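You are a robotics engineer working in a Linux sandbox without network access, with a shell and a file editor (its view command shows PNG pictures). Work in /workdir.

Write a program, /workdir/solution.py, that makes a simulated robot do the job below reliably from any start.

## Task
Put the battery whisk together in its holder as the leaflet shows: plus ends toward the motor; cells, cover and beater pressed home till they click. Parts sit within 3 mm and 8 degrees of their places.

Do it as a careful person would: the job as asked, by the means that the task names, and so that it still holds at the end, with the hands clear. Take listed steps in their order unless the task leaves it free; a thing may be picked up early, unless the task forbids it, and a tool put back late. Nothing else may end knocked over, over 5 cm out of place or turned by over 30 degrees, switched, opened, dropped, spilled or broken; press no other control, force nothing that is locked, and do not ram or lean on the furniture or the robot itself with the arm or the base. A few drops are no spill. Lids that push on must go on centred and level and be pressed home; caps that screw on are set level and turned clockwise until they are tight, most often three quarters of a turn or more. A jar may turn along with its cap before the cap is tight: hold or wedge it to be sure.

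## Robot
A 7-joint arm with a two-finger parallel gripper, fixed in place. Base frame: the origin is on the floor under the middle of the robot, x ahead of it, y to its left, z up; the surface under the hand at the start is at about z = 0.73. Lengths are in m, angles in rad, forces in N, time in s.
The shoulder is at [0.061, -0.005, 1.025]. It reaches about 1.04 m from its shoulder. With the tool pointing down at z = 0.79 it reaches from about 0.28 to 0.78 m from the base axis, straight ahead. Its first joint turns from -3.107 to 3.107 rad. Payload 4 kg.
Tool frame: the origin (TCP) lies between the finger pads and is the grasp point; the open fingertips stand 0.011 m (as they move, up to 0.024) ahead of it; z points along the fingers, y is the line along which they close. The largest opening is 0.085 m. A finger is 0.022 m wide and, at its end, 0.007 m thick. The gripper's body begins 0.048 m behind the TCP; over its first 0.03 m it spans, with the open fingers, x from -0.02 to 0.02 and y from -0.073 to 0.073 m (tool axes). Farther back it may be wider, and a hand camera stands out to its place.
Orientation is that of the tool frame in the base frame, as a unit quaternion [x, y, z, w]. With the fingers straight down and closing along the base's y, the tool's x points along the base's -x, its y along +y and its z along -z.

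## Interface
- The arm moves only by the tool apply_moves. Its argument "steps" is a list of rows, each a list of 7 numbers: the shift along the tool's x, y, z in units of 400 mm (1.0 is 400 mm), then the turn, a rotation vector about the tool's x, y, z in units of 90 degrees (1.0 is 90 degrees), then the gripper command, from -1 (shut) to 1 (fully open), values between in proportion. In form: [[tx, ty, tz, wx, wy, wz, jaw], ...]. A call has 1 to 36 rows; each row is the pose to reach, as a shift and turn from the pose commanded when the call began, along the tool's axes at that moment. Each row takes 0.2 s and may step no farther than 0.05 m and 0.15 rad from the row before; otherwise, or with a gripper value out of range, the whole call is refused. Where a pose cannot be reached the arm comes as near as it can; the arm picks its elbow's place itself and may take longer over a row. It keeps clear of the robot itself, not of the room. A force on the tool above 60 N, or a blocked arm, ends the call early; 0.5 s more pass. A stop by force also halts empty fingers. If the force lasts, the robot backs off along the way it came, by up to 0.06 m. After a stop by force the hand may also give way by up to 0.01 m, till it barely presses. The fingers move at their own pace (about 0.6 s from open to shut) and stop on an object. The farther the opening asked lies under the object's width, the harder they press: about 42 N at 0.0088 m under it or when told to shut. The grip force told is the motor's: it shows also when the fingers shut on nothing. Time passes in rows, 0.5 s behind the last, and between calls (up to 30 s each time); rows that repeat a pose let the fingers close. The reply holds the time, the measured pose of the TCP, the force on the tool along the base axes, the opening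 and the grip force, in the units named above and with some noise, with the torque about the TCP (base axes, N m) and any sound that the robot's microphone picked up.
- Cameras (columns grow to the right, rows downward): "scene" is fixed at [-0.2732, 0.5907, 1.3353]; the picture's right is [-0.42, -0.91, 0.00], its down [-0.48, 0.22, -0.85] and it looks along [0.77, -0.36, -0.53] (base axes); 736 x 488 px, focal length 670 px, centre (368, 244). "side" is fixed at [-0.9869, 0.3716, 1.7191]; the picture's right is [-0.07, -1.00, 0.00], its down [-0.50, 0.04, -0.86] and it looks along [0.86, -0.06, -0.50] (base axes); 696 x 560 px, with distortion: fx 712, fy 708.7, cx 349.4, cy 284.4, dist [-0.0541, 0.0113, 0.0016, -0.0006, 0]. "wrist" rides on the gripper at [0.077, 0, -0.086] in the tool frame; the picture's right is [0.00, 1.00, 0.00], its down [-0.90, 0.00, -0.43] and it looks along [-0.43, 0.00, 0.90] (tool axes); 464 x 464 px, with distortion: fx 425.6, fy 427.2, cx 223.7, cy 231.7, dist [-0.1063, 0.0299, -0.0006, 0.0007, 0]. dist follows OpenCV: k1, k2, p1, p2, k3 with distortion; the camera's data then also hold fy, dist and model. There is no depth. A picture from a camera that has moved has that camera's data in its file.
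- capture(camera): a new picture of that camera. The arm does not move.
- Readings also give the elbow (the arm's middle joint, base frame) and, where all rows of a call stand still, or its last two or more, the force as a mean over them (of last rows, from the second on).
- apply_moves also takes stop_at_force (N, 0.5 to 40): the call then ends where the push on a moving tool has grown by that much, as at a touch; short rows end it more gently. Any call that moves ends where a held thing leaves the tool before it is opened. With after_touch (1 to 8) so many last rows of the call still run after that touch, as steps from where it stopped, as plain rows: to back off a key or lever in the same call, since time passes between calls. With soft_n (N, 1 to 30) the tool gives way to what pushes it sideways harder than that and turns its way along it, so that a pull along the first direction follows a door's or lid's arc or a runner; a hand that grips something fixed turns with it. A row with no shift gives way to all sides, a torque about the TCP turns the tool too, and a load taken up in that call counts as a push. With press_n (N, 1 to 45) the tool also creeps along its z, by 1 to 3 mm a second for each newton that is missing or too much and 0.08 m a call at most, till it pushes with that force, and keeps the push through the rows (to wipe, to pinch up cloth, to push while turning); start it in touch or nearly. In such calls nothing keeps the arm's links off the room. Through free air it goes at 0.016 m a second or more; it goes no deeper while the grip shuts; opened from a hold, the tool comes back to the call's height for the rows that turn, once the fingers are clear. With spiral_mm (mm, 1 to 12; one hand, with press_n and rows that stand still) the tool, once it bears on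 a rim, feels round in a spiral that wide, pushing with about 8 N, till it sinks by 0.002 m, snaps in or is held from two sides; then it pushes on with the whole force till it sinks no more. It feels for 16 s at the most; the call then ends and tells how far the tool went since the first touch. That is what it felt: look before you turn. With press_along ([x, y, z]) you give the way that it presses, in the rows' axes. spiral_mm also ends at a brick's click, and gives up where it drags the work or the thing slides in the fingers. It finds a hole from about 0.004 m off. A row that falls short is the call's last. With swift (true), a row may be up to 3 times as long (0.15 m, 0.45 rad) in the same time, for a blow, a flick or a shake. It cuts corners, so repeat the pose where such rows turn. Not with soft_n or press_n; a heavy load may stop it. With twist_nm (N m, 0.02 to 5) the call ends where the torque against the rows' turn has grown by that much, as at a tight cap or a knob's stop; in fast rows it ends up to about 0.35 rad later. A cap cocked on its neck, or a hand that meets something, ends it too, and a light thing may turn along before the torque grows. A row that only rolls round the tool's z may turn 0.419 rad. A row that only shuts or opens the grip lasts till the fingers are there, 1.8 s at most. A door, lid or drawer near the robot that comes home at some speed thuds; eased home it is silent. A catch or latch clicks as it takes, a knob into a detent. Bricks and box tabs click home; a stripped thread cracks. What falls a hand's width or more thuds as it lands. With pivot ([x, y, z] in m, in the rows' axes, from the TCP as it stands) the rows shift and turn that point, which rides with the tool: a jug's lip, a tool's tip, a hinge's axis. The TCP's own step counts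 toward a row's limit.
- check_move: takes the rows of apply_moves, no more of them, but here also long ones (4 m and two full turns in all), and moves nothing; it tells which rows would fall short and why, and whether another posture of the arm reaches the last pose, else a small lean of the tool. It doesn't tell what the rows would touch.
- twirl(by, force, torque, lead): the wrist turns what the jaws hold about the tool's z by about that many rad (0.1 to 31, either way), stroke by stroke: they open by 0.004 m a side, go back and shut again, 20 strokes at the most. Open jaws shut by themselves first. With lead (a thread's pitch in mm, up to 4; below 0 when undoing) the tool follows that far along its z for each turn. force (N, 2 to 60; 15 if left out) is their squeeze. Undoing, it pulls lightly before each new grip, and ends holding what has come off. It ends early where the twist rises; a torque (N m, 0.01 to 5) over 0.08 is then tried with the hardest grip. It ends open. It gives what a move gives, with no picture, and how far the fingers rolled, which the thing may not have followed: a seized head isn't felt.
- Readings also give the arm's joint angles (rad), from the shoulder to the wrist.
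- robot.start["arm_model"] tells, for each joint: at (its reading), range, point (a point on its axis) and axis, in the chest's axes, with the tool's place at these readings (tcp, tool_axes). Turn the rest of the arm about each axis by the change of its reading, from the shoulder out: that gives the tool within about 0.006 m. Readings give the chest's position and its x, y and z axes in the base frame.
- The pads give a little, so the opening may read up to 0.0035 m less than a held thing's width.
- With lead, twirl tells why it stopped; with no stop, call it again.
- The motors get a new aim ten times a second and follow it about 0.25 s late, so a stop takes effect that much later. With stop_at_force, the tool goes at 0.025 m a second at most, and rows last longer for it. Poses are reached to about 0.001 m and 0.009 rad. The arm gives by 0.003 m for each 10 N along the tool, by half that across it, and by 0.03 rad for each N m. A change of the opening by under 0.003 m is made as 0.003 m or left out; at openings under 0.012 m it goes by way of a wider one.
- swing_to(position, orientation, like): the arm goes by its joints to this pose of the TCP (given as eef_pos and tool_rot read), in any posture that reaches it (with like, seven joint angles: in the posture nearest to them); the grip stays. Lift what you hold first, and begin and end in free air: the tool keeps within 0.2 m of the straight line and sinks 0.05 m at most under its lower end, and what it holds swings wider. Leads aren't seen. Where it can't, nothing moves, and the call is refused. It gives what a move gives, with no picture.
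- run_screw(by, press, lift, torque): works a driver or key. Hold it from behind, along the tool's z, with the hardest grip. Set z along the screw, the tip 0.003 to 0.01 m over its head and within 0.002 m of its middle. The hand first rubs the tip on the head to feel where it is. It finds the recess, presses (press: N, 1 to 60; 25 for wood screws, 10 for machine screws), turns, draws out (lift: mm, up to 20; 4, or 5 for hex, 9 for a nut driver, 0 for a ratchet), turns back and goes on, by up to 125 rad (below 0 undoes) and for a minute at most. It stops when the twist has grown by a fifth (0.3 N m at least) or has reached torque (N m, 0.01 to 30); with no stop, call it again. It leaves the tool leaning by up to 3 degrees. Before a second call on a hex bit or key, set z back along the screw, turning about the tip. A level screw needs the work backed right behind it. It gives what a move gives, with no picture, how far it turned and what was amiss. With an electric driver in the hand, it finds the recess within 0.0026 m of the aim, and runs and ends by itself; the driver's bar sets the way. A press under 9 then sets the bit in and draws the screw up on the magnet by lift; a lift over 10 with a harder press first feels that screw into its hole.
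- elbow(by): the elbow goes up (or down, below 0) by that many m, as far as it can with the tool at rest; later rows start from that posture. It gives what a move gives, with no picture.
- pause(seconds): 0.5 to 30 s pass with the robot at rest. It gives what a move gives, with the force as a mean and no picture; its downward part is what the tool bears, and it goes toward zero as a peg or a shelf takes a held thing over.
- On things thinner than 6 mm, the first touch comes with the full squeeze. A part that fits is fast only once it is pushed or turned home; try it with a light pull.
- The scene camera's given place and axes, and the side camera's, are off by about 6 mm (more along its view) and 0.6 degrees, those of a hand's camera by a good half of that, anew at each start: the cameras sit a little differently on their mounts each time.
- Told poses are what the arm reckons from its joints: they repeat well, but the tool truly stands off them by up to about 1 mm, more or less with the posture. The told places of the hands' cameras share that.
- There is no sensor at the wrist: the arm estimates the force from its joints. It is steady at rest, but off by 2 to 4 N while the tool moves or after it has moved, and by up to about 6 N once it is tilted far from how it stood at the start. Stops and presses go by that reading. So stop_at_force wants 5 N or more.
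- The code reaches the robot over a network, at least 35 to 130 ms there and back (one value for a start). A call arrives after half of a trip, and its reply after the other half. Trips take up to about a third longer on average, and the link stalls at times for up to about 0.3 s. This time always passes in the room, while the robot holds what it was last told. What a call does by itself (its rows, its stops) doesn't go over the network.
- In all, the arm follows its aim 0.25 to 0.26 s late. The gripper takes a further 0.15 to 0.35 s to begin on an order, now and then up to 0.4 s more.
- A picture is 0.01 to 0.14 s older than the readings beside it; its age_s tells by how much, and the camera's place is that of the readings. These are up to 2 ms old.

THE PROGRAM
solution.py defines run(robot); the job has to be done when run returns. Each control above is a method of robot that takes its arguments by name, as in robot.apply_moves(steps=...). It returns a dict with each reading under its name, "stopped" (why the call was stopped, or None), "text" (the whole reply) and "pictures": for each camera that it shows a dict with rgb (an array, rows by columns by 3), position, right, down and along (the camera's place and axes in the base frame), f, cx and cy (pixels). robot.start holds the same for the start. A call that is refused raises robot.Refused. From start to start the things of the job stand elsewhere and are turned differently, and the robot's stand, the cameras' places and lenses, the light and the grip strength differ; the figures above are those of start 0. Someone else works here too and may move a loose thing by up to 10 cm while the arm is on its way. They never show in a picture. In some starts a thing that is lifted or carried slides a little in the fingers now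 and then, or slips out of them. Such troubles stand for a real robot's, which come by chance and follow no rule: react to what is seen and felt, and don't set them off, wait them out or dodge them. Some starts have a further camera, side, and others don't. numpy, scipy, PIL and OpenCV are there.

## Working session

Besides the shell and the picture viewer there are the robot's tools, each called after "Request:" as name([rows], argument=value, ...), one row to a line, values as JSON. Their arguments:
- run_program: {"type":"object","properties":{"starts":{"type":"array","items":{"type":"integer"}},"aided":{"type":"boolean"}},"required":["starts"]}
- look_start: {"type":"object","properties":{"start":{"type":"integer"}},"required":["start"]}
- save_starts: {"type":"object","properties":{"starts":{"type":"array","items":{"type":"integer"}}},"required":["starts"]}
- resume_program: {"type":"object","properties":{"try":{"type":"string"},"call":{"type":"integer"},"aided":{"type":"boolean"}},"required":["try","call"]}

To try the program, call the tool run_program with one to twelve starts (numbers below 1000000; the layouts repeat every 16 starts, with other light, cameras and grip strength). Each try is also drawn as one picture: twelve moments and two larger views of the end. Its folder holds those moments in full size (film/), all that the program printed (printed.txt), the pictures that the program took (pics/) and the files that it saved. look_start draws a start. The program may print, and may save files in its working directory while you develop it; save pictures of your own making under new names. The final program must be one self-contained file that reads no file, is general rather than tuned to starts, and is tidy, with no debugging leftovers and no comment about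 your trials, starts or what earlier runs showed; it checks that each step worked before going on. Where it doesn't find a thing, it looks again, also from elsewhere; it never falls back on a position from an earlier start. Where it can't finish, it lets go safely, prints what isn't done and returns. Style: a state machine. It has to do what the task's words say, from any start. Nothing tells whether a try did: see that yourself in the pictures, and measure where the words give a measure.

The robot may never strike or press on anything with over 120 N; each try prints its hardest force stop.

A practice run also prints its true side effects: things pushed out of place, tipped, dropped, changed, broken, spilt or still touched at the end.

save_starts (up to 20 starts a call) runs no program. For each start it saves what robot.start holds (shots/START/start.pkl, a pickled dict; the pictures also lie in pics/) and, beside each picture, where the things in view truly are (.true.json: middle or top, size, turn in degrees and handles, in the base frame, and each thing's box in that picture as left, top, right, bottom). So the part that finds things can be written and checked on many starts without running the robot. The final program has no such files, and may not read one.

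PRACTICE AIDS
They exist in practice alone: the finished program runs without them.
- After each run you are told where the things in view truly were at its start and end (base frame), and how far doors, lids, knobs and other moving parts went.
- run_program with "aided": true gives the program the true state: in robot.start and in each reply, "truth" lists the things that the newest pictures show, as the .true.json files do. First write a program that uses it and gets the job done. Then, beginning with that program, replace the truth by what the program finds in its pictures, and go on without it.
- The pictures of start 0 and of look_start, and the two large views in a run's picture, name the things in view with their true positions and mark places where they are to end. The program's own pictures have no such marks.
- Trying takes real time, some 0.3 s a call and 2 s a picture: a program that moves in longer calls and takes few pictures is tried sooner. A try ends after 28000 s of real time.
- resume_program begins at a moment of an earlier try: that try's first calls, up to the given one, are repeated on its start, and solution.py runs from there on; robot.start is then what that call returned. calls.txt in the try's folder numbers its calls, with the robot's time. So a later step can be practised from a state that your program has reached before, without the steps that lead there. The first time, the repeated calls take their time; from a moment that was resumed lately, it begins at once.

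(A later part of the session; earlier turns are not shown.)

```bash
cd /workdir && cat src/d_arm.py src/e_scene.py
```

```text
# ------------------------------------------------------------------- the arm

class Mishap(Exception):
    """A move ended early where it should not have, or the held part left the fingers."""


class Arm:
    """Moves the tool by absolute poses and keeps the last readings."""

    def __init__(self, robot):
        self.robot = robot
        model = robot.start['arm_model']
        points = np.array(model['point'])
        self.shoulder = np.array(robot.start['chest position']) + points[1] @ np.array(robot.start['chest axes'])
        self.upper, self.fore, self.hand = (np.linalg.norm(a - b) for a, b in (
            (points[3], points[1]), (points[5], points[3]), (np.array(model['tcp']), points[5])))
        self.reply = robot.start
        self.offset = np.zeros(3)
        self.aim = self.tool
        self.opening = FULL_GAP
        self.sounds = []

    @property
    def tool(self):
        return pose(self.reply['eef_pos'] + self.offset, Rotation.from_quat(self.reply['tool_rot']).as_matrix())

    @property
    def gap(self):
        return self.reply['finger_gap']

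    @property
    def force(self):
        return np.array(self.reply['ft_force'])

    @property
    def lag(self):
        return apart(self.aim, self.tool)

    def look(self):
        """A picture from the wrist. Its camera's place also ties the readings to the pictures' frame."""
        reply = self.robot.capture(camera='wrist')
        self.sounds.append(reply.get('heard', ''))
        picture = reply['pictures']['wrist']
        change = (camera_pose(picture) @ inverse(CAMERA_MOUNT))[:3, 3] - self.tool[:3, 3]
        self.offset, self.aim = self.offset + change, shifted(self.aim, change)
        return picture

    def wrist(self, tool):
        return tool[:3, 3] - self.hand * tool[:3, 2] - self.shoulder

    def strain(self, tool):
        """Zero where the arm stands at ease, one at the end of its reach or of its wrist's bend."""
        wrist = self.wrist(tool)
        far, longest = np.linalg.norm(wrist), self.upper + self.fore
        if not 0.24 < far < longest:
            return 9.0
        dip = math.acos((self.fore ** 2 + far ** 2 - self.upper ** 2) / (2 * self.fore * far))
        forearm = turn(np.cross(EZ, bearing(heading(wrist))) * dip) @ wrist / far
        bend = math.acos(forearm @ tool[:3, 2])
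        return max(0.0, (far - longest + 0.06) / 0.05, (0.33 - math.hypot(*wrist[:2])) / 0.1, (bend - 1.6) / 0.3,
                   0.6 - bend * 2)

    def roll(self, tool):
        """The last joint's angle, roughly, with the elbow upright."""
        return wrap(yaw_and_lean(tool[:3, :3])[0] - heading(self.wrist(tool)))

    def roll_now(self):
        joints, roll = self.reply['joint angles'], self.roll(self.aim)
        rough = joints[6] + joints[4] * math.cos(joints[5])
        return rough + wrap(roll - rough)

    def route(self, start, goal, pace):
        """Poses on the straight way, turning the way round that the last joint allows."""
        (yaw0, lean0), (yaw1, lean1) = yaw_and_lean(start[:3, :3]), yaw_and_lean(goal[:3, :3])
        swing, now = wrap(yaw1 - yaw0), self.roll_now()
        sweep = wrap(heading(self.wrist(goal)) - heading(self.wrist(start)))
        end = now + wrap(self.roll(start) - now) + swing - sweep
        if abs(end) > math.pi + (0.2 if abs(swing) < 0.3 else 0):
            swing -= math.copysign(2 * math.pi, end)
        shift = goal[:3, 3] - start[:3, 3]
        count = max(1, math.ceil(np.linalg.norm(shift) / pace),
                    math.ceil((abs(swing) + np.linalg.norm(lean1 - lean0)) / 0.14))
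        return [pose(start[:3, 3] + shift * k, pointing_down(yaw0 + swing * k, lean0 + (lean1 - lean0) * k))
                for k in np.arange(1, count + 1) / count]

    def follow(self, poses, **options):
        """Runs through the poses; tells whether the last one was reached."""
        for first in range(0, len(poses), 36):
            part, back = poses[first:first + 36], inverse(self.aim)
            rows = [[*((back @ p)[:3, 3] / 0.4), *(turn_vector((back @ p)[:3, :3]) / (math.pi / 2)),
                     2 * self.opening / FULL_GAP - 1] for p in part]
            self.reply = self.robot.apply_moves(steps=np.round(rows, 7).tolist(), **options)
            self.sounds.append(self.reply.get('heard', ''))
            if self.reply['stopped'] or 'out of reach' in self.reply['text']:
                self.aim = self.tool
                if 'left the tool' in self.reply['text']:
                    raise Mishap
                return False
            self.aim = part[-1]
        return True

    def go(self, goal, pace=45 * MM, **options):
        if np.abs(apart(goal, self.aim)).max() < 1e-4:
            return True
        return self.follow(self.route(self.aim, goal, pace), **options)

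    def home_in(self, goal, way):
        """Comes to the goal in short strokes along the way, aiming off by the arm's lag, till it is dead on."""
        lag = self.lag
        for _ in range(5):
            if not self.follow(self.route(self.aim, nudged(shifted(goal, -4 * MM * way), lag), 8 * MM) + [nudged(goal, lag)]):
                raise Mishap
            miss = apart(goal, self.tool)
            if np.linalg.norm(np.cross(miss[:3], way)) < 0.25 * MM and np.linalg.norm(miss[3:]) < 0.3 * DEG:
                break
            lag += 0.8 * miss

    def advance(self, goal, lag, force):
        """Goes on gently toward the goal; tells the step by which the tool ends short of it."""
        self.go(nudged(goal, lag), pace=5 * MM, stop_at_force=force)
        return apart(goal, self.tool)

    def push(self, way, force, seconds, slide=np.zeros(3), **options):
        """Bears along the way with the given force, and may slide sideways meanwhile."""
        poses = [shifted(self.aim, slide * k) for k in np.linspace(0, 1, round(seconds / 0.2))]
        self.follow(poses, press_n=force, press_along=(way @ self.aim[:3, :3]).tolist(), **options)
        self.aim = self.tool

    def rise(self, height):
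        done = self.go(shifted(self.aim, height * EZ), pace=15 * MM)
        if np.linalg.norm(self.lag[:3]) > 2 * MM:
            self.aim = self.tool
        return done

    def set_gap(self, opening):
        opening = float(np.clip(opening, 0, FULL_GAP))
        if opening != self.opening:
            self.opening = opening
            self.follow([self.aim] * 3)

    def raise_elbow(self):
        """Brings the elbow back over the arm if it has swung out to the side."""
        aside = np.cross(EZ, bearing(heading(self.wrist(self.aim)))) @ (self.reply['elbow'] - self.shoulder)
        if abs(aside) > 0.15:
            self.reply = self.robot.elbow(by=0.3)
            self.aim = self.tool

    def straighten(self, height):
        """If the arm stands twisted, swings it into its plain posture, with the hand at the given height."""
        joints = self.reply['joint angles']
        if joints[1] > 0 and abs(joints[2]) < 1.2:
            return
        self.rise(max(0.0, height - self.aim[2, 3]))
        out = heading(self.aim[:3, 3] - self.shoulder)
        roll = float(np.clip(self.roll(self.aim), -1.5, 1.5))
        place = self.shoulder * [1, 1, 0] + 0.48 * bearing(out) + EZ * height
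        try:
            self.reply = self.robot.swing_to(position=place.tolist(), like=[out, 0.4, 0, 1.3, 0, 1.4, roll],
                                             orientation=Rotation.from_matrix(pointing_down(out + roll)).as_quat().tolist())
        except self.robot.Refused:
            self.reply = self.robot.elbow(by=0.3)
        self.aim = self.tool


# ------------------------------------------------------------------ the scene

UPRIGHT = np.eye(3)[None]
QUARTER_TURNS = Rotation.create_group('O').as_matrix()
SLIDING = (1, 1, 0, 0, 0, 1)
TUMBLING = (1, 1, 0.5, 0.4, 0.4, 1)
Fit = namedtuple('Fit', 'merit at')


@functools.lru_cache(32)
def hand_cloud(gap):
    """Points on the edges of the fingers, close together, and of the rest of the hand, farther apart."""
    linkage = linkage_solids(gap)
    return (Shape(pad_solids(gap) + linkage[::2], 2.5 * MM).points,
            Shape(linkage[1::2] + wrist_solids(), 14 * MM).points)


class Relief:
    """The height of the known things over a grid of 1 mm."""

    SIZE, UNIT = 1400, 0.05 * MM

    def __init__(self, centre, table, items):
        self.corner, self.table = centre[:2] - self.SIZE / 2 * MM, table
        self.top = np.zeros((self.SIZE,) * 2, np.int16)
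        self.swollen = {}
        for shape, at in items:
            for solid in shape.solids:
                cells = self.cells(carry(at, solid.corners))
                window = tuple(slice(max(c.min() - 1, 0), c.max() + 2) for c in cells)
                x, y = (np.arange(self.SIZE)[w] * MM + c for w, c in zip(window, self.corner))
                normals = solid.planes[:, :3] @ at[:3, :3].T
                a, b, c, d = np.column_stack([normals, solid.planes[:, 3] - normals @ at[:3, 3]]).T[..., None, None]
                flank = 0.4 * MM * np.hypot(a, b)
                heights = -(a * x[:, None] + b * y + d - flank) / np.where(np.abs(c) < 1e-6, 1e-6, c)
                upward = c[:, 0, 0] > -1e-6
                high, low = heights[upward].min(0), heights[~upward].max(0)
                self.top[window] = np.maximum(self.top[window], np.where(high > low, high - table, 0) / self.UNIT)

    def cells(self, points):
        return tuple(np.rint((points[..., k] - self.corner[k]) / MM).astype(int).clip(0, self.SIZE - 1) for k in (0, 1))

    def room(self, points, margin):
        """How far the points could sink, keeping a margin of so many mm to the sides; below zero, an overlap."""
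        if margin not in self.swollen:
            self.swollen[margin] = (cv2.dilate if margin > 0 else cv2.erode)(self.top, disc(2 * abs(margin)))
        return float((points[:, 2] - self.table - self.swollen[margin][self.cells(points)] * self.UNIT).min())

    def hand_room(self, tool, gap, margin):
        fingers, body = hand_cloud(round(gap, 3))
        return min(self.room(carry(tool, fingers), margin), self.room(carry(tool, body), margin + 7) - 5 * MM)


class Thing:
    """Something on the table, with the paint that gives it away and its pose as last seen."""

    def __init__(self, name, shape, paint):
        self.name, self.shape, self.paint = name, shape, paint
        self.at = None
        self.placed = False
        self.ruled_out = []

    @property
    def middle(self):
        return carry(self.at, (self.shape.corners.min(0) + self.shape.corners.max(0)) / 2)

    def distance(self, other):
        return other.shape.depth(carry(inverse(other.at) @ self.at, self.shape.points)).min()


class Scene:
    """What is known of the table and the things on it."""

    def __init__(self, parts):
        self.holder = Thing('holder', HOLDER, 'red')
        self.leaflet = Thing('leaflet', LEAFLET, 'paper')
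        self.props = [Thing('cell board', BOARD, 'brown'), Thing('notched rest', REST, 'brown')]
        self.parts = parts
        self.table = 0.73
        self.outline = None
        self.wood = np.zeros((0, 3))
        self.clutter = np.zeros((0, 3))

    def items(self, but=()):
        things = [self.holder, self.leaflet] + self.props + self.parts
        return [(thing.shape, thing.at) for thing in things if thing.at is not None and thing not in but]

    def sights(self, views, but=()):
        return [Sight(view, self.items(but), self.table, self.outline) for view in views]

    def relief(self, but=(), clutter=0.0):
        """Heights of all but the named things; what was seen but isn't known counts as so high."""
        relief = Relief(np.zeros(3) if self.holder.at is None else self.holder.at[:3, 3], self.table, self.items(but))
        marks = np.zeros_like(relief.top)
        marks[relief.cells(self.clutter)] = clutter / relief.UNIT
        np.maximum(relief.top, cv2.dilate(marks, square(5)), out=relief.top)
        return relief

    def trace_table(self, views):
        wood = np.vstack([self.wood] + [bare_wood(view, self.table) for view in views])
        if len(wood) > 3:
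            hull = ConvexHull(wood[:, :2])
            self.wood, self.outline = wood[hull.vertices], hull.equations

    def on_table(self, points, margin):
        return (points[..., :2] @ self.outline[:, :2].T + self.outline[:, 2]).max(-1) < -margin

    def clash(self, thing, at):
        """The share of the thing that would be deep inside the table or another thing."""
        points = carry(at, thing.shape.skin[0][:300])
        depths = [points[:, 2] - self.table] + [shape.depth(carry(inverse(there), points))
                                                for shape, there in self.items([thing])]
        return (np.min(depths, axis=0) < -3 * MM).mean()

    @staticmethod
    def candidates(thing, sights, around, tumbled=False):
        stances, leeway = (thing.shape.stances, TUMBLING) if tumbled else (UPRIGHT, SLIDING)
        return [at for _, at in hunt(thing.shape, thing.paint, stances, sights, around, leeway)]

    def sites(self, thing, sights, around):
        """Spots where the views agree on a patch of the thing's paint and of its width, the clearest first."""
        shape, paint, pitch = thing.shape, PAINTS.index(thing.paint), 2.5 * MM
        painted = shape.skin[0][shape.skin[2] == paint]
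        steps = np.arange(-around[1], around[1], pitch)
        spots = np.stack(np.meshgrid(steps, steps, [0]), -1)[:, :, 0] + [*around[0][:2], self.table]
        spots[..., 2] += painted[:, 2].mean() - shape.corners[:, 2].min()
        if thing in self.parts:
            relief = self.relief([thing])
            spots[..., 2] += relief.top[relief.cells(spots)] * relief.UNIT
        votes = sum(sample(np.dstack([np.maximum(sight.gain[paint], 0) * np.float32(0.01), ~sight.void]),
                           sight.view.project(spots)[0]) for sight in sights)
        share, blur = votes[..., 0] / (votes[..., 1] + 0.7), np.ptp(painted, axis=0)[:2].clip(12 * MM).min() / pitch / 3
        patch = cv2.GaussianBlur(share, (0, 0), blur) - 1.5 * cv2.GaussianBlur(share, (0, 0), 3 * blur)
        for point in thing.ruled_out:
            patch[np.linalg.norm((spots - point)[..., :2], axis=-1) < 15 * MM] = 0
        while patch.max() > 0.01:
            spot = spots[np.unravel_index(patch.argmax(), patch.shape)]
            patch[np.linalg.norm((spots - spot)[..., :2], axis=-1) < shape.radius + 10 * MM] = 0
            yield spot, shape.radius + 15 * MM

    def find(self, thing, views, around):
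        """The thing's rough pose in the views, within around = (point, radius), or None."""
        shape, sights, best = thing.shape, self.sights(views, [thing]), Fit(0.45, None)
        pairs, spread = [sight.pair for sight in sights], [3 * MM] * 3 + [2 * MM / shape.radius] * 3
        for site in itertools.islice(self.sites(thing, sights, around), 6):
            if thing in self.parts:
                found = self.candidates(thing, sights, site)[:2] + self.candidates(thing, sights, site, tumbled=True)[:2]
                found += [fit_edges(shape, at, pairs, spread, (5, 3, 2)) for at in found]
            else:
                found = self.candidates(thing, sights, site)[:4]
            fits = [Fit(likelihood(shape, at, sights) - 3 * self.clash(thing, at), at) for at in found]
            best = max([best] + fits, key=lambda fit: fit.merit)
            note('site', (thing.name, site[0], best.merit))
            if best.merit > 1.3:
                break
        if best.at is not None and thing in self.props:
            return polish(thing.shape, sights, best.at, SLIDING, thing.shape.radius / MM / 20)
        return best.at

    def find_leaflet(self, views):
        """Looks for the leaflet. It rises above the table's outline, so that is left out of the fit."""
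        sights = [Sight(view, self.items([self.leaflet]), self.table, None) for view in views]
        for rough in self.candidates(self.leaflet, self.sights(views, [self.leaflet]), (self.holder.at[:3, 3], 0.45))[:4]:
            at = cover_most(LEAFLET, sights, rough)
            if agreement(LEAFLET, at, sights) > 0.2:
                self.leaflet.at = at
                return

    def inspect(self, part, views, around):
        """The part's exact pose in close views, or None unless every one of them shows it there."""
        shape, sights, relief = part.shape, self.sights(views, [part]), self.relief([part])
        found = self.candidates(part, sights, around, tumbled=True) + [part.at]
        rotations = np.concatenate([[at[:3, :3] for at in found], found[0][:3, :3] @ QUARTER_TURNS])
        places = np.array([at[:3, 3] for at in found] + [found[0][:3, 3]] * len(QUARTER_TURNS))
        found = evolve(shape, sights, rotations, places, TUMBLING, [(36, 40, 1.5, 300), (16, 40, 0.7, 600)])
        pairs = [sight.pair for sight in sights]

        def weigh(rough, trust=0.0):
            free = fit_edges(shape, rough, pairs, [2 * MM] * 3 + [2 * MM / shape.radius] * 3)
            rested = self.rested(part, free, pairs, relief) + self.rested(part, rough, pairs, relief)
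            for at, bonus in [(free, 0)] + rested:
                sunk = max(0.0, self.table - carry(at, shape.corners)[:, 2].min() - 1 * MM) / MM
                yield Fit(likelihood(shape, at, sights) + trust + bonus - 3 * self.clash(part, at) - 0.15 * sunk, at)

        fits = [fit for score, at in found if score > 0.6 * found[0][0] > 0 for fit in weigh(at)]
        fits += weigh(part.at, 0.15 * part.placed)
        best = max(fits, key=lambda fit: fit.merit)
        fits += [fit for axis in (EX, EY, EZ) for fit in weigh(best.at @ spin(axis * math.pi))]
        best = max(fits, key=lambda fit: fit.merit)
        if shape is COVER:
            ends = [Fit(agreement(shape, at, sights, 1) + 0.12 * part.placed * (at[:3, 0] @ part.at[:3, 0]), at)
                    for at in (best.at, best.at @ spin(EZ * math.pi))]
            note('ends', np.array([fit.merit for fit in ends]))
            best = Fit(best.merit, max(ends, key=lambda fit: fit.merit).at)
            note('best', fits.append(Fit(best.merit + 1e-6, best.at)))
        note('fits', fits)
        note('each', np.array([likelihood(shape, best.at, [sight]) for sight in sights]))
        if best.merit > 1 and all(likelihood(shape, best.at, [sight]) > 0.6 for sight in sights):
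            return best.at
        return None

    @staticmethod
    def rested(part, at, pairs, relief):
        """The pose fitted anew as lying flat on what is under it, if it nearly does, and how likely that is."""
        shape, up = part.shape, at[2, :3]
        up = max([unit(up * [0, 1, 1])] if part.round else shape.stances[:, 2], key=lambda stance: stance @ up)
        swing = between(at[:3, :3] @ up, EZ)
        moved = np.linalg.norm(np.cross(swing, shape.corners @ at[:3, :3].T), axis=1).max()
        at = nudged(at, np.r_[0, 0, 0, swing])
        sink = relief.room(carry(at, np.vstack([shape.skin[0], shape.corners])), -2)
        if moved > 4 * MM or abs(sink) > 4 * MM:
            return []
        spread = [1 * MM, 1 * MM, 0.05 * MM, 1e-5, 1e-5, 1 * MM / shape.radius]
        return [(fit_edges(shape, shifted(at, -sink * EZ), pairs, spread, (3, 2, 1.5)),
                 0.2 if part.tilt(up) < 0.1 else 0.08)]

    def refresh(self, part, views):
        """Fits the part's neighbours anew in its close views, and notes what else lies round it."""
        for thing in self.props + [p for p in self.parts if not p.seated and p is not part]:
            if thing.at is None or part.distance(thing) > 40 * MM:
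                continue
            if thing in self.props:
                pairs = [sight.pair for sight in self.sights(views, [thing])]
                thing.at = fit_edges(thing.shape, thing.at, pairs, [2 * MM, 2 * MM, 1e-5, 1e-5, 1e-5, 0.02])
            elif (at := self.inspect(thing, views, (thing.middle, thing.shape.radius))) is not None:
                thing.at = at
        old, new = self.clutter, self.leftovers(views)
        self.clutter = np.vstack([old[np.linalg.norm(old - part.middle, axis=1) > 70 * MM],
                                  new[np.linalg.norm(new - part.middle, axis=1) < 70 * MM]])

    def take_stock(self, views):
        """Finds all that is not yet in the shell, the big things first, and notes what is left over."""
        self.trace_table(views)
        things = self.props + sorted((p for p in self.parts if not p.seated), key=lambda p: -p.shape.radius)
        for thing in things:
            thing.at, thing.placed = None, False
        self.find_leaflet(views)
        for thing in things:
            thing.at = self.find(thing, views, (self.holder.at[:3, 3], 0.45 if thing in self.props else 0.6))
        self.clutter = self.leftovers(views)

    def leftovers(self, views):
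        """Spots on the table that most views show as covered by something unknown."""
        steps = np.arange(-0.7, 0.7, 4 * MM)
        spots = np.stack(np.meshgrid(steps, steps, [0]), -1).reshape(-1, 3) + [*self.holder.at[:2, 3], self.table]
        spots = spots[self.on_table(spots, 8 * MM)]
        votes = np.zeros(len(spots))
        for sight in self.sights(views):
            verdict = np.float32(np.where(sight.strange, 1, -1.5 * (~sight.void & (sight.near == 0))))
            votes += sample(verdict, sight.view.project(spots)[0], cv2.INTER_NEAREST)
        return spots[votes > 0]
```

```bash
cd /workdir && cat src/f_grips.py; cat dev/hook.py; cat dev/z7.py; cat dev/y7.py
```

```text
# ------------------------------------------------------------ choosing a grip

class Pinch:
    """A way to take a part between the pads. Sizes are in mm, in the part's frame.

    The pads close along axis on a face between the corners low and high, and the fingertips go at most
    depth beyond centre. So many square mm of the face between the pads are enough for a firm hold.
    A thin plate pops out unless the pads reach at least overlap past its edge.
    """

    def __init__(self, axis, width, low, high, depth, enough, seats=True, centre=(0, 0, 0), overlap=0):
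        self.axis, self.width, self.depth, self.overlap = np.eye(3)[axis], width * MM, depth * MM, overlap * MM
        self.enough, self.seats, self.centre = enough, seats, np.array(centre) * MM
        steps = [np.linspace(a, b, round(b - a) + 1) for a, b in zip(low, high)]
        self.face = np.stack(np.meshgrid(*steps), -1).reshape(-1, 3) * MM

    def grips(self):
        """The deepest poses of the tool, in the part's frame."""
        for pitch in np.arange(0, 360, 7.5) * DEG:
            ahead = turn(self.axis * pitch) @ (EX if self.axis[2] else -EZ)
            side = np.cross(self.axis, ahead)
            across = (self.face - self.centre) @ side
            step = max(1.25 * MM, np.ptp(across) / 16)
            for slide in step * np.arange(round((across.min() - 5 * MM) / step), round((across.max() + 5 * MM) / step) + 1):
                place = self.centre + side * slide + ahead * (self.depth - tip_length(self.width))
                for sign in (1, -1):
                    yield pose(place, np.column_stack([side * sign, self.axis * sign, ahead]))

    def bite(self, grip, doubt=0.3 * MM):
        """One for a firm hold, zero for none, if the pads may stand off by doubt."""
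        x, _, z = carry(inverse(grip), self.face).T
        behind = (tip_length(self.width) - TIP_SLACK - doubt - z)[np.abs(x) < PAD_HALF - TIP_SLACK / 2 - doubt]
        return min(1.0, (behind > 0).sum() / self.enough) * (behind > self.overlap).any()


class Part(Thing):
    """A part of the whisk: its seat in the holder's frame, the poses that look the same, and how to take it."""

    def __init__(self, name, shape, paint, seat, twins, pinches, drop=0, push=None):
        super().__init__(name, shape, paint)
        self.seat, self.twins, self.pinches = pose(np.array(seat) * MM), twins, pinches
        self.drop, self.push = drop * MM, push
        self.round = len(twins) > 2
        self.seated = self.clicked = False
        self.tries = self.presses = 0
        self.tried = []

    def grips(self):
        return [(pinch, grip, bite) for pinch in self.pinches for grip in pinch.grips()
                if (bite := pinch.bite(grip)) > 0.1]

    def nearest_twin(self, at, like):
        """The look-alike of the pose that is turned least from the given rotation."""
        if self.round:
            local = at[:3, :3].T @ like
            return at @ spin(EX * math.atan2(local[2, 1] - local[1, 2], local[1, 1] + local[2, 2]))
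        return max((at @ twin for twin in self.twins), key=lambda t: (t[:3, :3] * like).sum())

    def offset(self, seat):
        """How far the part lies from the seat, and how far it is turned, in the seat's axes."""
        return apart(inverse(seat) @ self.nearest_twin(self.at, seat[:3, :3]), np.eye(4))

    def tilt(self, up):
        """How far the part is from lying as it will in the shell, if this is its upward direction."""
        if self.round:
            return abs(math.asin(np.clip(up[0], -1, 1)))
        return math.acos(np.clip(max(twin[:3, 2] @ up for twin in self.twins), -1, 1))


def whisk_parts():
    """The parts in the leaflet's order."""
    same = [np.eye(4)]
    rolls = [spin(EX * a * DEG) for a in np.arange(-180, 180, 10)]
    contact = [Pinch(0, 3, (0, -9.5, -8), (0, 9.5, 8), -4.7, 30, centre=(0, 0, -0.45), overlap=3.3),
               Pinch(1, 19, (-1.5, 0, -8), (1.5, 0, 8), 6, 30, False),
               Pinch(2, 16, (-1.5, -9.5, 0), (1.5, 9.5, 0), 6, 30, False)]
    switch = [Pinch(0, 12, (0, -10, -7), (0, 10, 7), 3, 70), Pinch(1, 20, (-6, 0, -7), (6, 0, 7), 3, 70)]
    motor = [Pinch(1, 20, (-12.5, 0, 0), (12.5, 0, 0), 3.5, 17),
             Pinch(2, 15, (-12.5, -6, 0), (12.5, 6, 0), 3, 100, False),
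             Pinch(0, 25, (0, -6, -7), (0, 6, 7), -2.2, 35, False)]
    cell = [Pinch(1, 14, (-25, 0, 0), (23, 0, 0), 3.5, 17), Pinch(0, 50, (0, -2, -2), (0, 2, 2), 4, 20, False)]
    cover = [Pinch(1, 28, (-81, 0, -8), (81, 0, 8), 5, 190), Pinch(2, 16, (-81, -14, 0), (81, 14, 0), 10, 300, False)]
    beater = [Pinch(1, 11.5, (-12, 0, 0), (12, 0, 0), 4, 14)]
    return [Part('spring contact', CONTACT, 'brass', (-75.4, 0, 8), same, contact),
            Part('switch block', SWITCH, 'black', (43.7, 0, 7), same + [spin(EZ * math.pi)], switch),
            Part('motor', MOTOR, 'steel', (65.2, 0, 7.5), same + [spin(EX * math.pi)], motor, 3),
            Part('front cell', CELL, 'blue', (8.8, 0, 7.1), rolls, cell, 3.5, -EZ),
            Part('rear cell', CELL, 'blue', (-42.5, 0, 7.1), rolls, cell, 3.5, -EZ),
            Part('cover', COVER, 'red', (0, 0, 10.5), same, cover, 2.5, -EZ),
            Part('beater', BEATER, 'black', (94.7, 0, 7.5), rolls, beater, 0, -EX)]


Plan = namedtuple('Plan', 'cost pinch tool opening held up grazes')
STEEPEST = 56 * DEG


def lean_of(tool):
    return math.acos(np.clip(-tool[2, 2], -1, 1))


def effort(arm, tool):
    """What it costs to have the tool stand so."""
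    strain = arm.strain(tool)
    return (math.inf if strain > 1 else 4 * max(0.0, strain - 0.4) ** 2) + 1.5 * max(0.0, abs(arm.roll(tool)) - 2.3)


def parked_way(part, ahead):
    """The part's upward direction for setting it down, if the fingers point along ahead; and its cost."""
    ups = [-unit(ahead * [0, 1, 1])] if part.round else part.shape.stances[:, 2]
    ways = []
    for up in ups:
        swing = between(up, -ahead)
        lean = np.linalg.norm(swing)
        excess = max(0.0, lean - STEEPEST)
        if excess < (36 * DEG if part.shape is COVER else 1e-9):
            ways.append((10 + 5 * part.tilt(up) + lean ** 2 + 3 * excess, turn(unit(swing) * excess) @ up))
    return min(ways, key=lambda way: way[0], default=(math.inf, None))


def foot_room(part, grip, gap, up):
    """How far the fingers stay above a table on which the part is set down with this side up."""
    return (carry(grip, hand_cloud(round(gap, 3))[0]) @ up).min() - (part.shape.corners @ up).min()


def righting(part, at):
    """About how the hand has to stand over the part in order to turn it upright."""
    side = heading(max((at[:3, :3] @ twin[:3, 2] for twin in part.twins), key=lambda top: top[2]))
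    lean = np.cross(EZ, bearing(side)) * min(0.6 * part.tilt(at[2, :3]), STEEPEST)
    return pose(at[:3, 3] + 12 * MM * EZ, pointing_down(side + math.pi, lean)) @ pose(-25 * MM * EZ)


def plan_grip(arm, part, seat, relief, cautious):
    """The best grip that brings the part to its seat or, failing that, to a better rest on the table.

    cautious is the relief with unknown things counted in. The plan's up is None if it goes to the seat;
    it grazes if the fingertips have to touch what the part lies on.
    """
    def drawn_back(grip, opening, margin, clear):
        for _ in range(4):
            rooms = [relief.hand_room(at @ grip, gap, margin) - clear for gap in (opening, pinch.width)]
            if up is None:
                room, slope = relief.hand_room(seat @ grip, pinch.width + 6 * MM, 1) - 0.7 * MM + part.drop, -grip[2, 2]
            else:
                room, slope = foot_room(part, grip, pinch.width, up) - clear, -grip[:3, 2] @ up
            step = min(min(rooms) / math.cos(lean_of(at @ grip)), room / slope)
            if step > -0.1 * MM:
                return grip
            grip = grip @ pose(EZ * step)
        return None

    ways = functools.cache(lambda ahead: parked_way(part, np.array(ahead)))
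    options = []
    for twin in part.twins:
        at = part.at @ twin
        for pinch, grip, bite in part.grips:
            down = -at[2, :3] @ grip[:3, 2]
            if down < math.cos(STEEPEST) or abs(at[2, :3] @ grip[:3, 1]) > 0.6:
                continue
            cost = math.acos(min(down, 1)) ** 2 + 2 * (at[2, :3] @ grip[:3, 1]) ** 2 + abs(grip[:3, 3] @ grip[:3, 0]) / 0.05
            if seat is not None and pinch.seats and grip[2, 2] < -math.cos(31 * DEG):
                options.append((cost + 6 * lean_of(grip) ** 2, bite, at, pinch, grip, None))
            extra, up = ways(tuple(grip[:3, 2].round(6)))
            options.append((cost + extra, bite, at, pinch, grip, up))
    best, limit = None, math.inf
    for cost, bite, at, pinch, deepest, up in sorted(options, key=lambda o: o[0] + 5 * (1 - o[1]) ** 2):
        if cost + 5 * (1 - bite) ** 2 >= limit:
            break
        cost += effort(arm, at @ deepest) + (effort(arm, seat @ deepest) if up is None else 0)
        cost += sum(np.linalg.norm(apart(at @ deepest, tool) / np.repeat([12 * MM, 20 * DEG], 3)) < 1 for tool in part.tried)
        for (spare, margin, extra), grazes in itertools.product(((8, 3, 0), (4.5, 2, 0.6), (2.2, 1, 1.8)), (False, True)):
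            opening, extra = pinch.width + 2 * spare * MM, extra + grazes
            if cost + extra + 5 * (1 - bite) ** 2 >= limit:
                continue
            grip = drawn_back(deepest, opening, margin, -TIP_SLACK if grazes else 0.8 * MM)
            if grip is not None and (hold := pinch.bite(grip, (0.3 if grazes else 1) * MM)) > 0.1:
                total = cost + extra + 5 * (1 - hold) ** 2 + 3 * (cautious.hand_room(at @ grip, opening, 1) < -1.5 * MM)
                if total < limit:
                    best, limit = Plan(total, pinch, at @ grip, opening, inverse(grip), up, grazes), total
    return best


# ---- development hooks
import pickle, time, traceback
np.set_printoptions(precision=2, suppress=True, linewidth=250)
LOG = open('log.txt', 'w'); SHOTS = []; CTX = {'state': '', 'calls': 0}
def log(*a): print(*a, file=LOG, flush=True)
def mm(e): return '[%s | %s]' % (' '.join('%.1f' % x for x in np.array(e[:3]) * 1000), ' '.join('%.1f' % x for x in np.array(e[3:]) / DEG))
def inshell(e):
    R = CTX['job'].scene.holder.at[:3, :3]; return mm(np.r_[e[:3] @ R, e[3:] @ R])
def note(k, v):
    J = CTX['job']
    if k == 'fits':
        v = sorted(v, key=lambda f: -f.merit); a = v[0].at; H = inverse(J.scene.holder.at) @ a
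        r = [f.merit for f in v if np.linalg.norm(apart(J.part.nearest_twin(f.at, a[:3, :3]), a)[3:]) > 0.4] + [0]
        log('   fit %.2f rival %.2f at' % (v[0].merit, r[0]), (H[:3, 3] * 1000).round(1), 'up', a[2, :3], 'yaw %.0f' % (heading(H[:3, 0]) / DEG)); SHOTS[-1].setdefault('fit', a)
    elif k == 'load':
        fits, e, view = v; R = view.tool[:3, :3]; SHOTS[-1]['fit'] = max(fits, key=lambda f: f.merit).at
        log('   load', *['%.2f %s' % (f.merit, mm(np.kron(np.eye(2), R).T @ apart(f.at, e))) for f in fits], 'gap', J.arm.gap)
    elif k in ('site', 'best'): pass
    elif k == 'shell': log('   shell', inshell(apart(v, J.scene.holder.at)))
    elif k in ('offset', 'hover', 'parked'): log('  ', k, mm(v))
    elif k == 'plan': log('   plan', v and ('cost %.2f width %.0f open %.0f lean %.0f' % (v.cost, v.pinch.width * 1000, v.opening * 1000, lean_of(v.tool) / DEG), (v.held[:3, 3] * 1000).round(1).tolist(), None if v.up is None else v.up.round(2).tolist(), 'graze' * v.grazes, 'bite %.2f' % v.pinch.bite(inverse(v.held))))
    elif k == 'arrived': log('   arrived', v[0], mm(v[1]))
    elif k in ('sink', 'slide'): log('  ', k, '%.4g' % v[0], v[1], inshell(v[2]), v[3] @ J.scene.holder.at[:3, :3])
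    elif k == 'spiral': log('   spiral', inshell(v[1]), [l for l in v[0].split('\n') if not l.startswith(('t:', 'eef', 'tool_', 'ft_', 'mom', 'finger', 'joint', 'elbow', 'chest'))])
    else: log('  ', k, v)
class Spy:
    Refused = None
    def __init__(self, robot): self.r = robot; self.start = robot.start; self.Refused = robot.Refused
    def __getattr__(self, name):
        def call(**k):
            o = getattr(self.r, name)(**k); CTX['calls'] += 1; J = CTX['job']
            if name == 'capture':
                SHOTS.append(dict(tag=CTX['state'], part=J.part and J.part.name, pic=o['pictures'][k['camera']], truth=o.get('truth', []), gap=J.arm.gap, call=CTX['calls'],
                                  things={t.name: t.at for t in [J.scene.holder, J.scene.leaflet] + J.scene.props + J.scene.parts}, mount=J.mount, held=J.held, table=J.scene.table,
                                  seated=[p.name for p in J.scene.parts if p.seated], outline=J.scene.outline))
            else:
                CTX['t'] = o.get('t'); CTX['peak'] = max(CTX.get('peak', 0), np.linalg.norm(o['ft_force']))
                if o['stopped'] or 'reach' in o['text'] or 'heard' in o or name != 'apply_moves':
                    log('   #%d' % CTX['calls'], name, o['stopped'], o.get('heard'), 'REACH' if 'reach' in o['text'] else '', o.get('eef_pos'), o.get('ft_force'), o.get('joint angles'))
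            return o
        return call
def wrap_state(name):
    f = getattr(Job, name, None)
    if f is None: return
    def g(self):
        CTX['state'] = name; log('#%d s%d %s %s' % (CTX['calls'], len(SHOTS), name.upper(), self.part and self.part.name))
        try: return f(self)
        except Mishap: log('   MISHAP', [l.split(' in ')[-1] for l in traceback.format_exc().splitlines() if 'File' in l][1:]); raise
    setattr(Job, name, g)
def run(robot):
    for s in State: wrap_state(s.name.lower())
    J = CTX['job'] = Job(Spy(robot))
    try: J.run()
    except Exception: log(traceback.format_exc()); print(traceback.format_exc()[-600:])
    pickle.dump(dict(shots=SHOTS, start=dict(robot.start), things={t.name: t.at for t in [J.scene.holder, J.scene.leaflet] + J.scene.props + J.scene.parts}, mount=J.mount, table=J.scene.table), open('data.pkl', 'wb'))
    print('calls', CTX['calls'], 't', CTX.get('t'), 'shots', len(SHOTS), 'cpu %.0f' % time.process_time(), 'tries', [p.tries for p in J.scene.parts], 'mishaps', J.mishaps)
from w2 import *
for run in sorted(glob.glob('/workdir/runs/'+sys.argv[1])):
    d=load(run+'/data.pkl'); sc=scene_of(d); out=[]
    for i,s in enumerate(d['shots']):
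        if s['tag'] not in ('grip','seat','push_on','park'): continue
        p=next(p for p in sc.parts if p.name==s['part']); tool=camera_pose(s['pic'])@inverse(CAMERA_MOUNT)
        def err(at):
            p.at=at; t=min([t for t in s['truth'] if t['name']==NAMES[p.name]],key=lambda t:np.linalg.norm(p.middle-t['centre']),default=None)
            return (np.full(3,np.nan),0) if t is None else ((t['centre']-p.middle)*1000,t['tilt'])
        if s['tag']=='grip': base=err(s['things'][p.name])[0]; continue
        e0,tilt=err(tool@s['held']); e1,_=err(s['fit']); R=s['fit'][:3,:3]
        mine=math.degrees(math.acos(abs(R[2,2]))) if p.shape in (CONTACT,SWITCH,COVER) else math.degrees(math.asin(abs(R[2,0])))
        true=min(tilt,180-tilt) if p.shape in (CONTACT,SWITCH,COVER) else abs(tilt-90)
        if max(np.linalg.norm(e0-base),np.linalg.norm(e1-base))>2.2 or abs(mine-true)>2.5 or (true>2.5 and s['tag']!='park'): out.append('%d %s %s before %s after %s tilt true %d fit %.1f'%(i,s['tag'],p.name,((e0-base)@tool[:3,:3]).round(1),((e1-base)@tool[:3,:3]).round(1),true,mine))
    if out: print(run[-11:],*out,sep='\n    ')
from w9 import *
# replay of the load fits
for run in sorted(glob.glob('/workdir/runs/'+sys.argv[1])):
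    d=load(run+'/data.pkl')
    for k,s in enumerate(d['shots']):
        if s['held'] is None or (len(sys.argv)>2 and not s['part'].startswith(sys.argv[2])): continue
        sc,p=scene_at(d,s); J=Job.__new__(Job); J.scene,J.part,J.held=sc,p,s['held']; v=View(s['pic'],s['mount'],s['gap'])
        J.look=lambda:v; J.holding=lambda:True; J.look_at_load(); fits,e,_=NOTES['load']; R=np.kron(np.eye(2),v.tool[:3,:3]).T
        print(run[-2:],k,'%-14s'%p.name,*['%.2f %s'%(f.merit,((R@apart(f.at,e))*[1e3,1e3,1e3,57,57,57]).round(1)) for f in fits],'<<<'*int(np.argmax([f.merit for f in fits])>0))
```

```bash
cd /workdir && ./py dev/z7.py '02[235]_*' 2>&1 | head -70; ./py dev/y7.py '022_start84' 'rear'
```

```text
022_start82
    35 seat front cell before [ 1.1 -1.3 -0.4] after [ 0.9 -1.2 -0.1] tilt true 83 fit 0.2
    41 seat rear cell before [ 1.4  0.2 -0.6] after [ 0.9  0.2 -0.4] tilt true 82 fit 0.2
022_start84
    36 seat front cell before [-1.3 -0.8 -0. ] after [-1.  -0.8 -0.2] tilt true 82 fit 0.4
    42 seat rear cell before [ 4.4 -0.2 -1.3] after [ 3.8 -0.3 -1.4] tilt true 81 fit 0.9
    43 seat rear cell before [ 3.6 -0.3 -1.2] after [ 3.  -0.3 -0.8] tilt true 81 fit 1.3
    44 seat rear cell before [ 3.3 -0.5 -0.8] after [ 3.2 -0.5 -0.6] tilt true 81 fit 0.2
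    45 seat rear cell before [ 2.7 -0.7 -0.7] after [ 2.6 -0.7 -0.6] tilt true 81 fit 0.2
    51 seat cover before [-0.4 -0.   3. ] after [-0.4 -0.1  1.3] tilt true 1 fit 0.1
022_start86
    38 seat front cell before [ 1.4 -0.3 -0.3] after [ 1.  -0.2 -0.1] tilt true 82 fit 0.9
    44 seat rear cell before [-1.  -0.3  3.6] after [-1.7 -0.3  3.5] tilt true 15 fit 0.0
022_start89
    35 seat front cell before [ 1.7 -0.5 -0.1] after [ 1.9 -0.5  0.2] tilt true 75 fit 0.5
    41 seat rear cell before [ 0.8 -0.7  0.7] after [ 0.5 -0.7  1. ] tilt true 85 fit 0.6
022_start90
    46 seat front cell before [ 1.1 -1.  -0.2] after [ 1.7 -1.   0.1] tilt true 35 fit 1.1
    52 seat rear cell before [0.9 0.9 0.9] after [0.7 0.9 1.1] tilt true 74 fit 0.7
022_start92
    35 seat front cell before [0.3 0.3 0.3] after [0.1 0.3 0.5] tilt true 58 fit 1.2
    41 seat rear cell before [-0.3 -0.4 -0.2] after [-0.1 -0.4 -0.1] tilt true 83 fit 1.2
023_start80
    45 seat front cell before [ 0.6 -0.6 -0.4] after [ 0.3 -0.6 -0.3] tilt true 81 fit 1.0
    51 seat rear cell before [-0.9 -0.5 -0.3] after [-0.6 -0.4 -0.5] tilt true 84 fit 0.4
023_start81
    46 seat front cell before [-0.6 -0.8  0.6] after [-0.8 -0.9  0.4] tilt true 30 fit 0.7
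    52 seat rear cell before [ 0.3  0.5 -0.5] after [ 0.5  0.4 -0.6] tilt true 87 fit 0.1
    58 seat cover before [ 0.4  0.2 -0.6] after [-0.7  0.3  2.7] tilt true 0 fit 4.1
023_start91
    38 seat front cell before [-0.4 -0.6 -0.9] after [ 0.8 -0.6 -0.7] tilt true 45 fit 0.7
023_start93
    36 seat front cell before [-0.   0.8  0. ] after [-0.   0.9  0.2] tilt true 84 fit 0.4
    42 seat rear cell before [-1.  -0.2 -0.5] after [-0.5 -0.2 -0.4] tilt true 83 fit 0.4
023_start94
    47 seat front cell before [ 1.4 -0.3  0.6] after [ 1.6 -0.2  0.6] tilt true 74 fit 1.3
    53 seat rear cell before [ 0.6 -1.2 -1.2] after [ 1.2 -1.2 -1.3] tilt true 82 fit 0.3
023_start95
    38 seat front cell before [ 0.5 -1.  -0.6] after [ 0.3 -0.9 -0.2] tilt true 56 fit 0.1
    44 seat rear cell before [ 2.2 -0.1 -1.6] after [ 3.1 -0.  -1.3] tilt true 77 fit 0.5
    56 push_on beater before [ 1.3  0.  -0.4] after [ 1.2 -0.2 -3.1] tilt true 5 fit 4.3
25_start101
    35 seat front cell before [ 1.3  0.9 -0.5] after [ 1.5  0.9 -0.3] tilt true 84 fit 0.6
    41 seat rear cell before [ 0.8 -0.3  0.3] after [ 1.4 -0.2  0.5] tilt true 77 fit 0.6
25_start103
    42 seat front cell before [-0.3  1.7  0.1] after [-0.2  1.7  0.4] tilt true 79 fit 0.9
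    48 seat rear cell before [ 1.8 -0.2 -0.4] after [ 1.5 -0.1 -0.2] tilt true 81 fit 0.4
25_start104
    38 seat front cell before [1.9 0.6 0.8] after [1.6 0.6 0.9] tilt true 86 fit 1.0
    44 seat rear cell before [-0.  -0.9  0.2] after [ 0.1 -0.9  0.2] tilt true 88 fit 0.7
25_start106
    51 seat front cell before [ 2.2 -0.9 -0.1] after [ 2.2 -0.8  0.1] tilt true 40 fit 1.0
    57 seat rear cell before [ 2.  -0.4  0.8] after [ 1.5 -0.4  1.2] tilt true 74 fit 0.9
25_start107
    17 seat spring contact before [ 0.4 -0.8 -0.7] after [ 0.5 -0.6 -0.5] tilt true 3 fit 3.4
    35 seat front cell before [0.6 1.2 0.5] after [0.1 1.2 0.8] tilt true 87 fit 0.6
    44 seat rear cell before [0.2 1.2 0.5] after [-0.4  1.2  0.7] tilt true 66 fit 0.7
025_start99
    35 seat front cell before [ 0.  -0.8  0.2] after [ 0.1 -0.9  0.1] tilt true 78 fit 0.1
    41 seat rear cell before [-0.3  0.1 -0.1] after [-0.2  0.2  0.2] tilt true 89 fit 0.8
84 42 rear cell      1.29 [ 0.6  0.   0.2 -0.   0.6  0. ] 1.00 [-4.7 -0.   5.6 -0.  -1.  -0. ] 
84 43 rear cell      1.27 [ 0.6  0.  -0.4 -0.  -1.6  0. ] 1.00 [-5.   0.1  1.7 -0.   8.2 -0. ] 
84 44 rear cell      1.37 [ 0.1 -0.  -0.2  0.  -0.3  0. ] 1.00 [-8.9 -0.1  8.3  0.   4.9  0. ] 
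84 45 rear cell      1.44 [ 0.1 -0.  -0.2 -0.   0.   0. ] 1.00 [-5.9  0.1  2.5 -0.  10.1 -0. ] 
```

```bash
cd /workdir && ./py dev/y7.py '02[235]_*' 'front'; ./py dev/y7.py '02[235]_*' 'rear'
```

```text
82 35 front cell     1.64 [ 0.2 -0.1 -0.3  0.   0.4  0. ] 1.01 [-11.7  -0.1  13.9  -0.   -4.6   0. ] 
84 36 front cell     1.68 [-0.3 -0.   0.1  0.   0.3 -0. ] 1.01 [-8.   0.   6.5  0.   2.1  0. ] 
86 38 front cell     1.57 [ 0.4 -0.1 -0.2  0.   1.  -0. ] 1.00 [-8.  -0.1  9.9  0.  -4.8 -0. ] 
89 35 front cell     1.66 [-0.1 -0.1 -0.3  0.   0.6 -0. ] 1.14 [-8.9 -0.1  8.9  0.   5.2 -0. ] 
90 46 front cell     1.63 [-0.6 -0.  -0.3  0.   1.2  0. ] 1.23 [-9.7 -0.1 10.4  0.   0.5  0. ] 
92 35 front cell     1.70 [ 0.3 -0.  -0.2  0.   1.   0. ] 1.25 [-9.8 -0.1 12.   0.   1.8 -0. ] 
80 45 front cell     1.56 [ 0.3  0.  -0.1 -0.   1.4 -0. ] 1.09 [-10.6   0.1  13.4   0.   -3.8  -0. ] 
81 46 front cell     1.60 [0.2 0.1 0.1 0.  0.8 0. ] 1.27 [-5.5  0.1  7.3 -0.  -4.1  0. ] 
91 38 front cell     1.62 [-1.2  0.  -0.3  0.  -0.7 -0. ] 1.22 [-9.2 -0.   9.4  0.  -8.2 -0. ] 
93 36 front cell     1.49 [ 0.  -0.  -0.2  0.   0.7 -0. ] 1.03 [-9.9 -0.  11.3 -0.  -2.3  0. ] 
94 47 front cell     1.56 [-0.2 -0.1 -0.1  0.   1.1 -0. ] 1.18 [-4.4 -0.1  4.9  0.   1.6 -0. ] 
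95 38 front cell     1.48 [ 0.2 -0.  -0.4  0.   0.   0. ] 1.00 [-10.2  -0.   10.1   0.    0.9   0. ] 
01 35 front cell     1.61 [-0.2 -0.  -0.2 -0.   1.  -0. ] 1.11 [-7.8 -0.   9.1 -0.  -7.7  0. ] 
03 42 front cell     1.50 [-0.1 -0.  -0.2 -0.   1.  -0. ] 1.00 [ -8.9   0.    6.8   0.  -22.   -0. ] 
04 38 front cell     1.63 [ 0.3 -0.  -0.1  0.   1.3 -0. ] 1.18 [-6.3  0.   7.7 -0.  -1.5  0. ] 
06 51 front cell     1.68 [ 0.  -0.  -0.3  0.   0.7  0. ] 1.19 [-8.7 -0.1 10.1  0.  -1.9 -0. ] 
07 35 front cell     1.73 [ 0.5 -0.  -0.3 -0.   0.9 -0. ] 1.10 [-9.  -0.  11.3  0.  -1.6 -0. ] 
99 35 front cell     1.64 [-0.1  0.1  0.2  0.   0.1 -0. ] 1.07 [-6.5  0.   7.7 -0.  -1.5  0. ] 
82 41 rear cell      1.49 [ 0.5 -0.1 -0.2  0.   0.2  0. ] 1.15 [-7.4 -0.2  9.1  0.  -2.9 -0. ] 
84 42 rear cell      1.29 [ 0.6  0.   0.2 -0.   0.6  0. ] 1.00 [-6.5 -0.   7.5 -0.  -2.7  0. ] 
84 43 rear cell      1.27 [ 0.6  0.  -0.4 -0.  -1.6  0. ] 1.00 [-5.7  0.1  2.5 -0.   7.8 -0. ] 
84 44 rear cell      1.37 [ 0.1 -0.  -0.2  0.  -0.3  0. ] 1.00 [-10.3  -0.    8.6   0.    3.3   0. ] 
84 45 rear cell      1.44 [ 0.1 -0.  -0.2 -0.   0.   0. ] 1.00 [-7.4  0.   4.1 -0.   9.2 -0. ] 
86 44 rear cell      1.47 [ 0.7 -0.   0.1  0.  -0.   0. ] 1.01 [-3.8 -0.   4.9  0.   5.9  0. ] 
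89 41 rear cell      1.69 [ 0.3 -0.  -0.3  0.   0.9 -0. ] 1.00 [-8.4  0.   9.4  0.   3.   0. ] 
90 52 rear cell      1.58 [ 0.2 -0.  -0.2  0.   0.9  0. ] 1.00 [-10.   -0.1  12.2   0.   -5.4  -0. ] 
92 41 rear cell      1.59 [-0.2  0.  -0.2  0.   1.   0. ] 1.00 [-8.2 -0.   9.6  0.  -5.1 -0. ] 
80 51 rear cell      1.59 [-0.4 -0.1  0.2  0.   0.3  0. ] 1.00 [-6.7 -0.   7.9  0.  -2.6 -0. ] 
81 52 rear cell      1.58 [-0.2  0.   0.1  0.   0.  -0. ] 1.00 [-8.4 -0.   7.8 -0.   0.3  0. ] 
93 42 rear cell      1.52 [-0.5 -0.1 -0.   0.  -0.4  0. ] 1.30 [-11.9  -0.2  13.7   0.  -10.1  -0. ] 
94 53 rear cell      1.47 [-0.6 -0.   0.1  0.  -0.7  0. ] 1.00 [-5.1  0.1  3.7 -0.   1.1 -0. ] 
95 44 rear cell      1.42 [-0.9 -0.1 -0.4  0.  -0.2 -0. ] 1.00 [-7.3 -0.   6.7 -0.  -4.2  0. ] 
01 41 rear cell      1.55 [-0.6 -0.1 -0.3  0.   0.9 -0. ] 1.00 [-10.6  -0.    7.5  -0.    6.    0. ] 
03 48 rear cell      1.66 [ 0.3 -0.1 -0.2  0.   0.5 -0. ] 1.00 [-10.1  -0.    9.    0.    1.1  -0. ] 
04 44 rear cell      1.63 [-0.1 -0.  -0.   0.   0.5 -0. ] 1.00 [-9.9 -0.  10.  -0.  -1.2 -0. ] 
06 57 rear cell      1.65 [ 0.5 -0.  -0.4  0.   0.5  0. ] 1.33 [-6.5 -0.1  8.   0.  -2.2 -0. ] 
07 44 rear cell      1.70 [ 0.6 -0.  -0.3  0.   1.1 -0. ] 1.15 [-4.4 -0.   6.1  0.  -5.9 -0. ] 
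99 41 rear cell      1.58 [-0.1 -0.1 -0.3  0.   0.8  0. ] 1.40 [-6.3 -0.1  7.3  0.  -0.  -0. ] 
```

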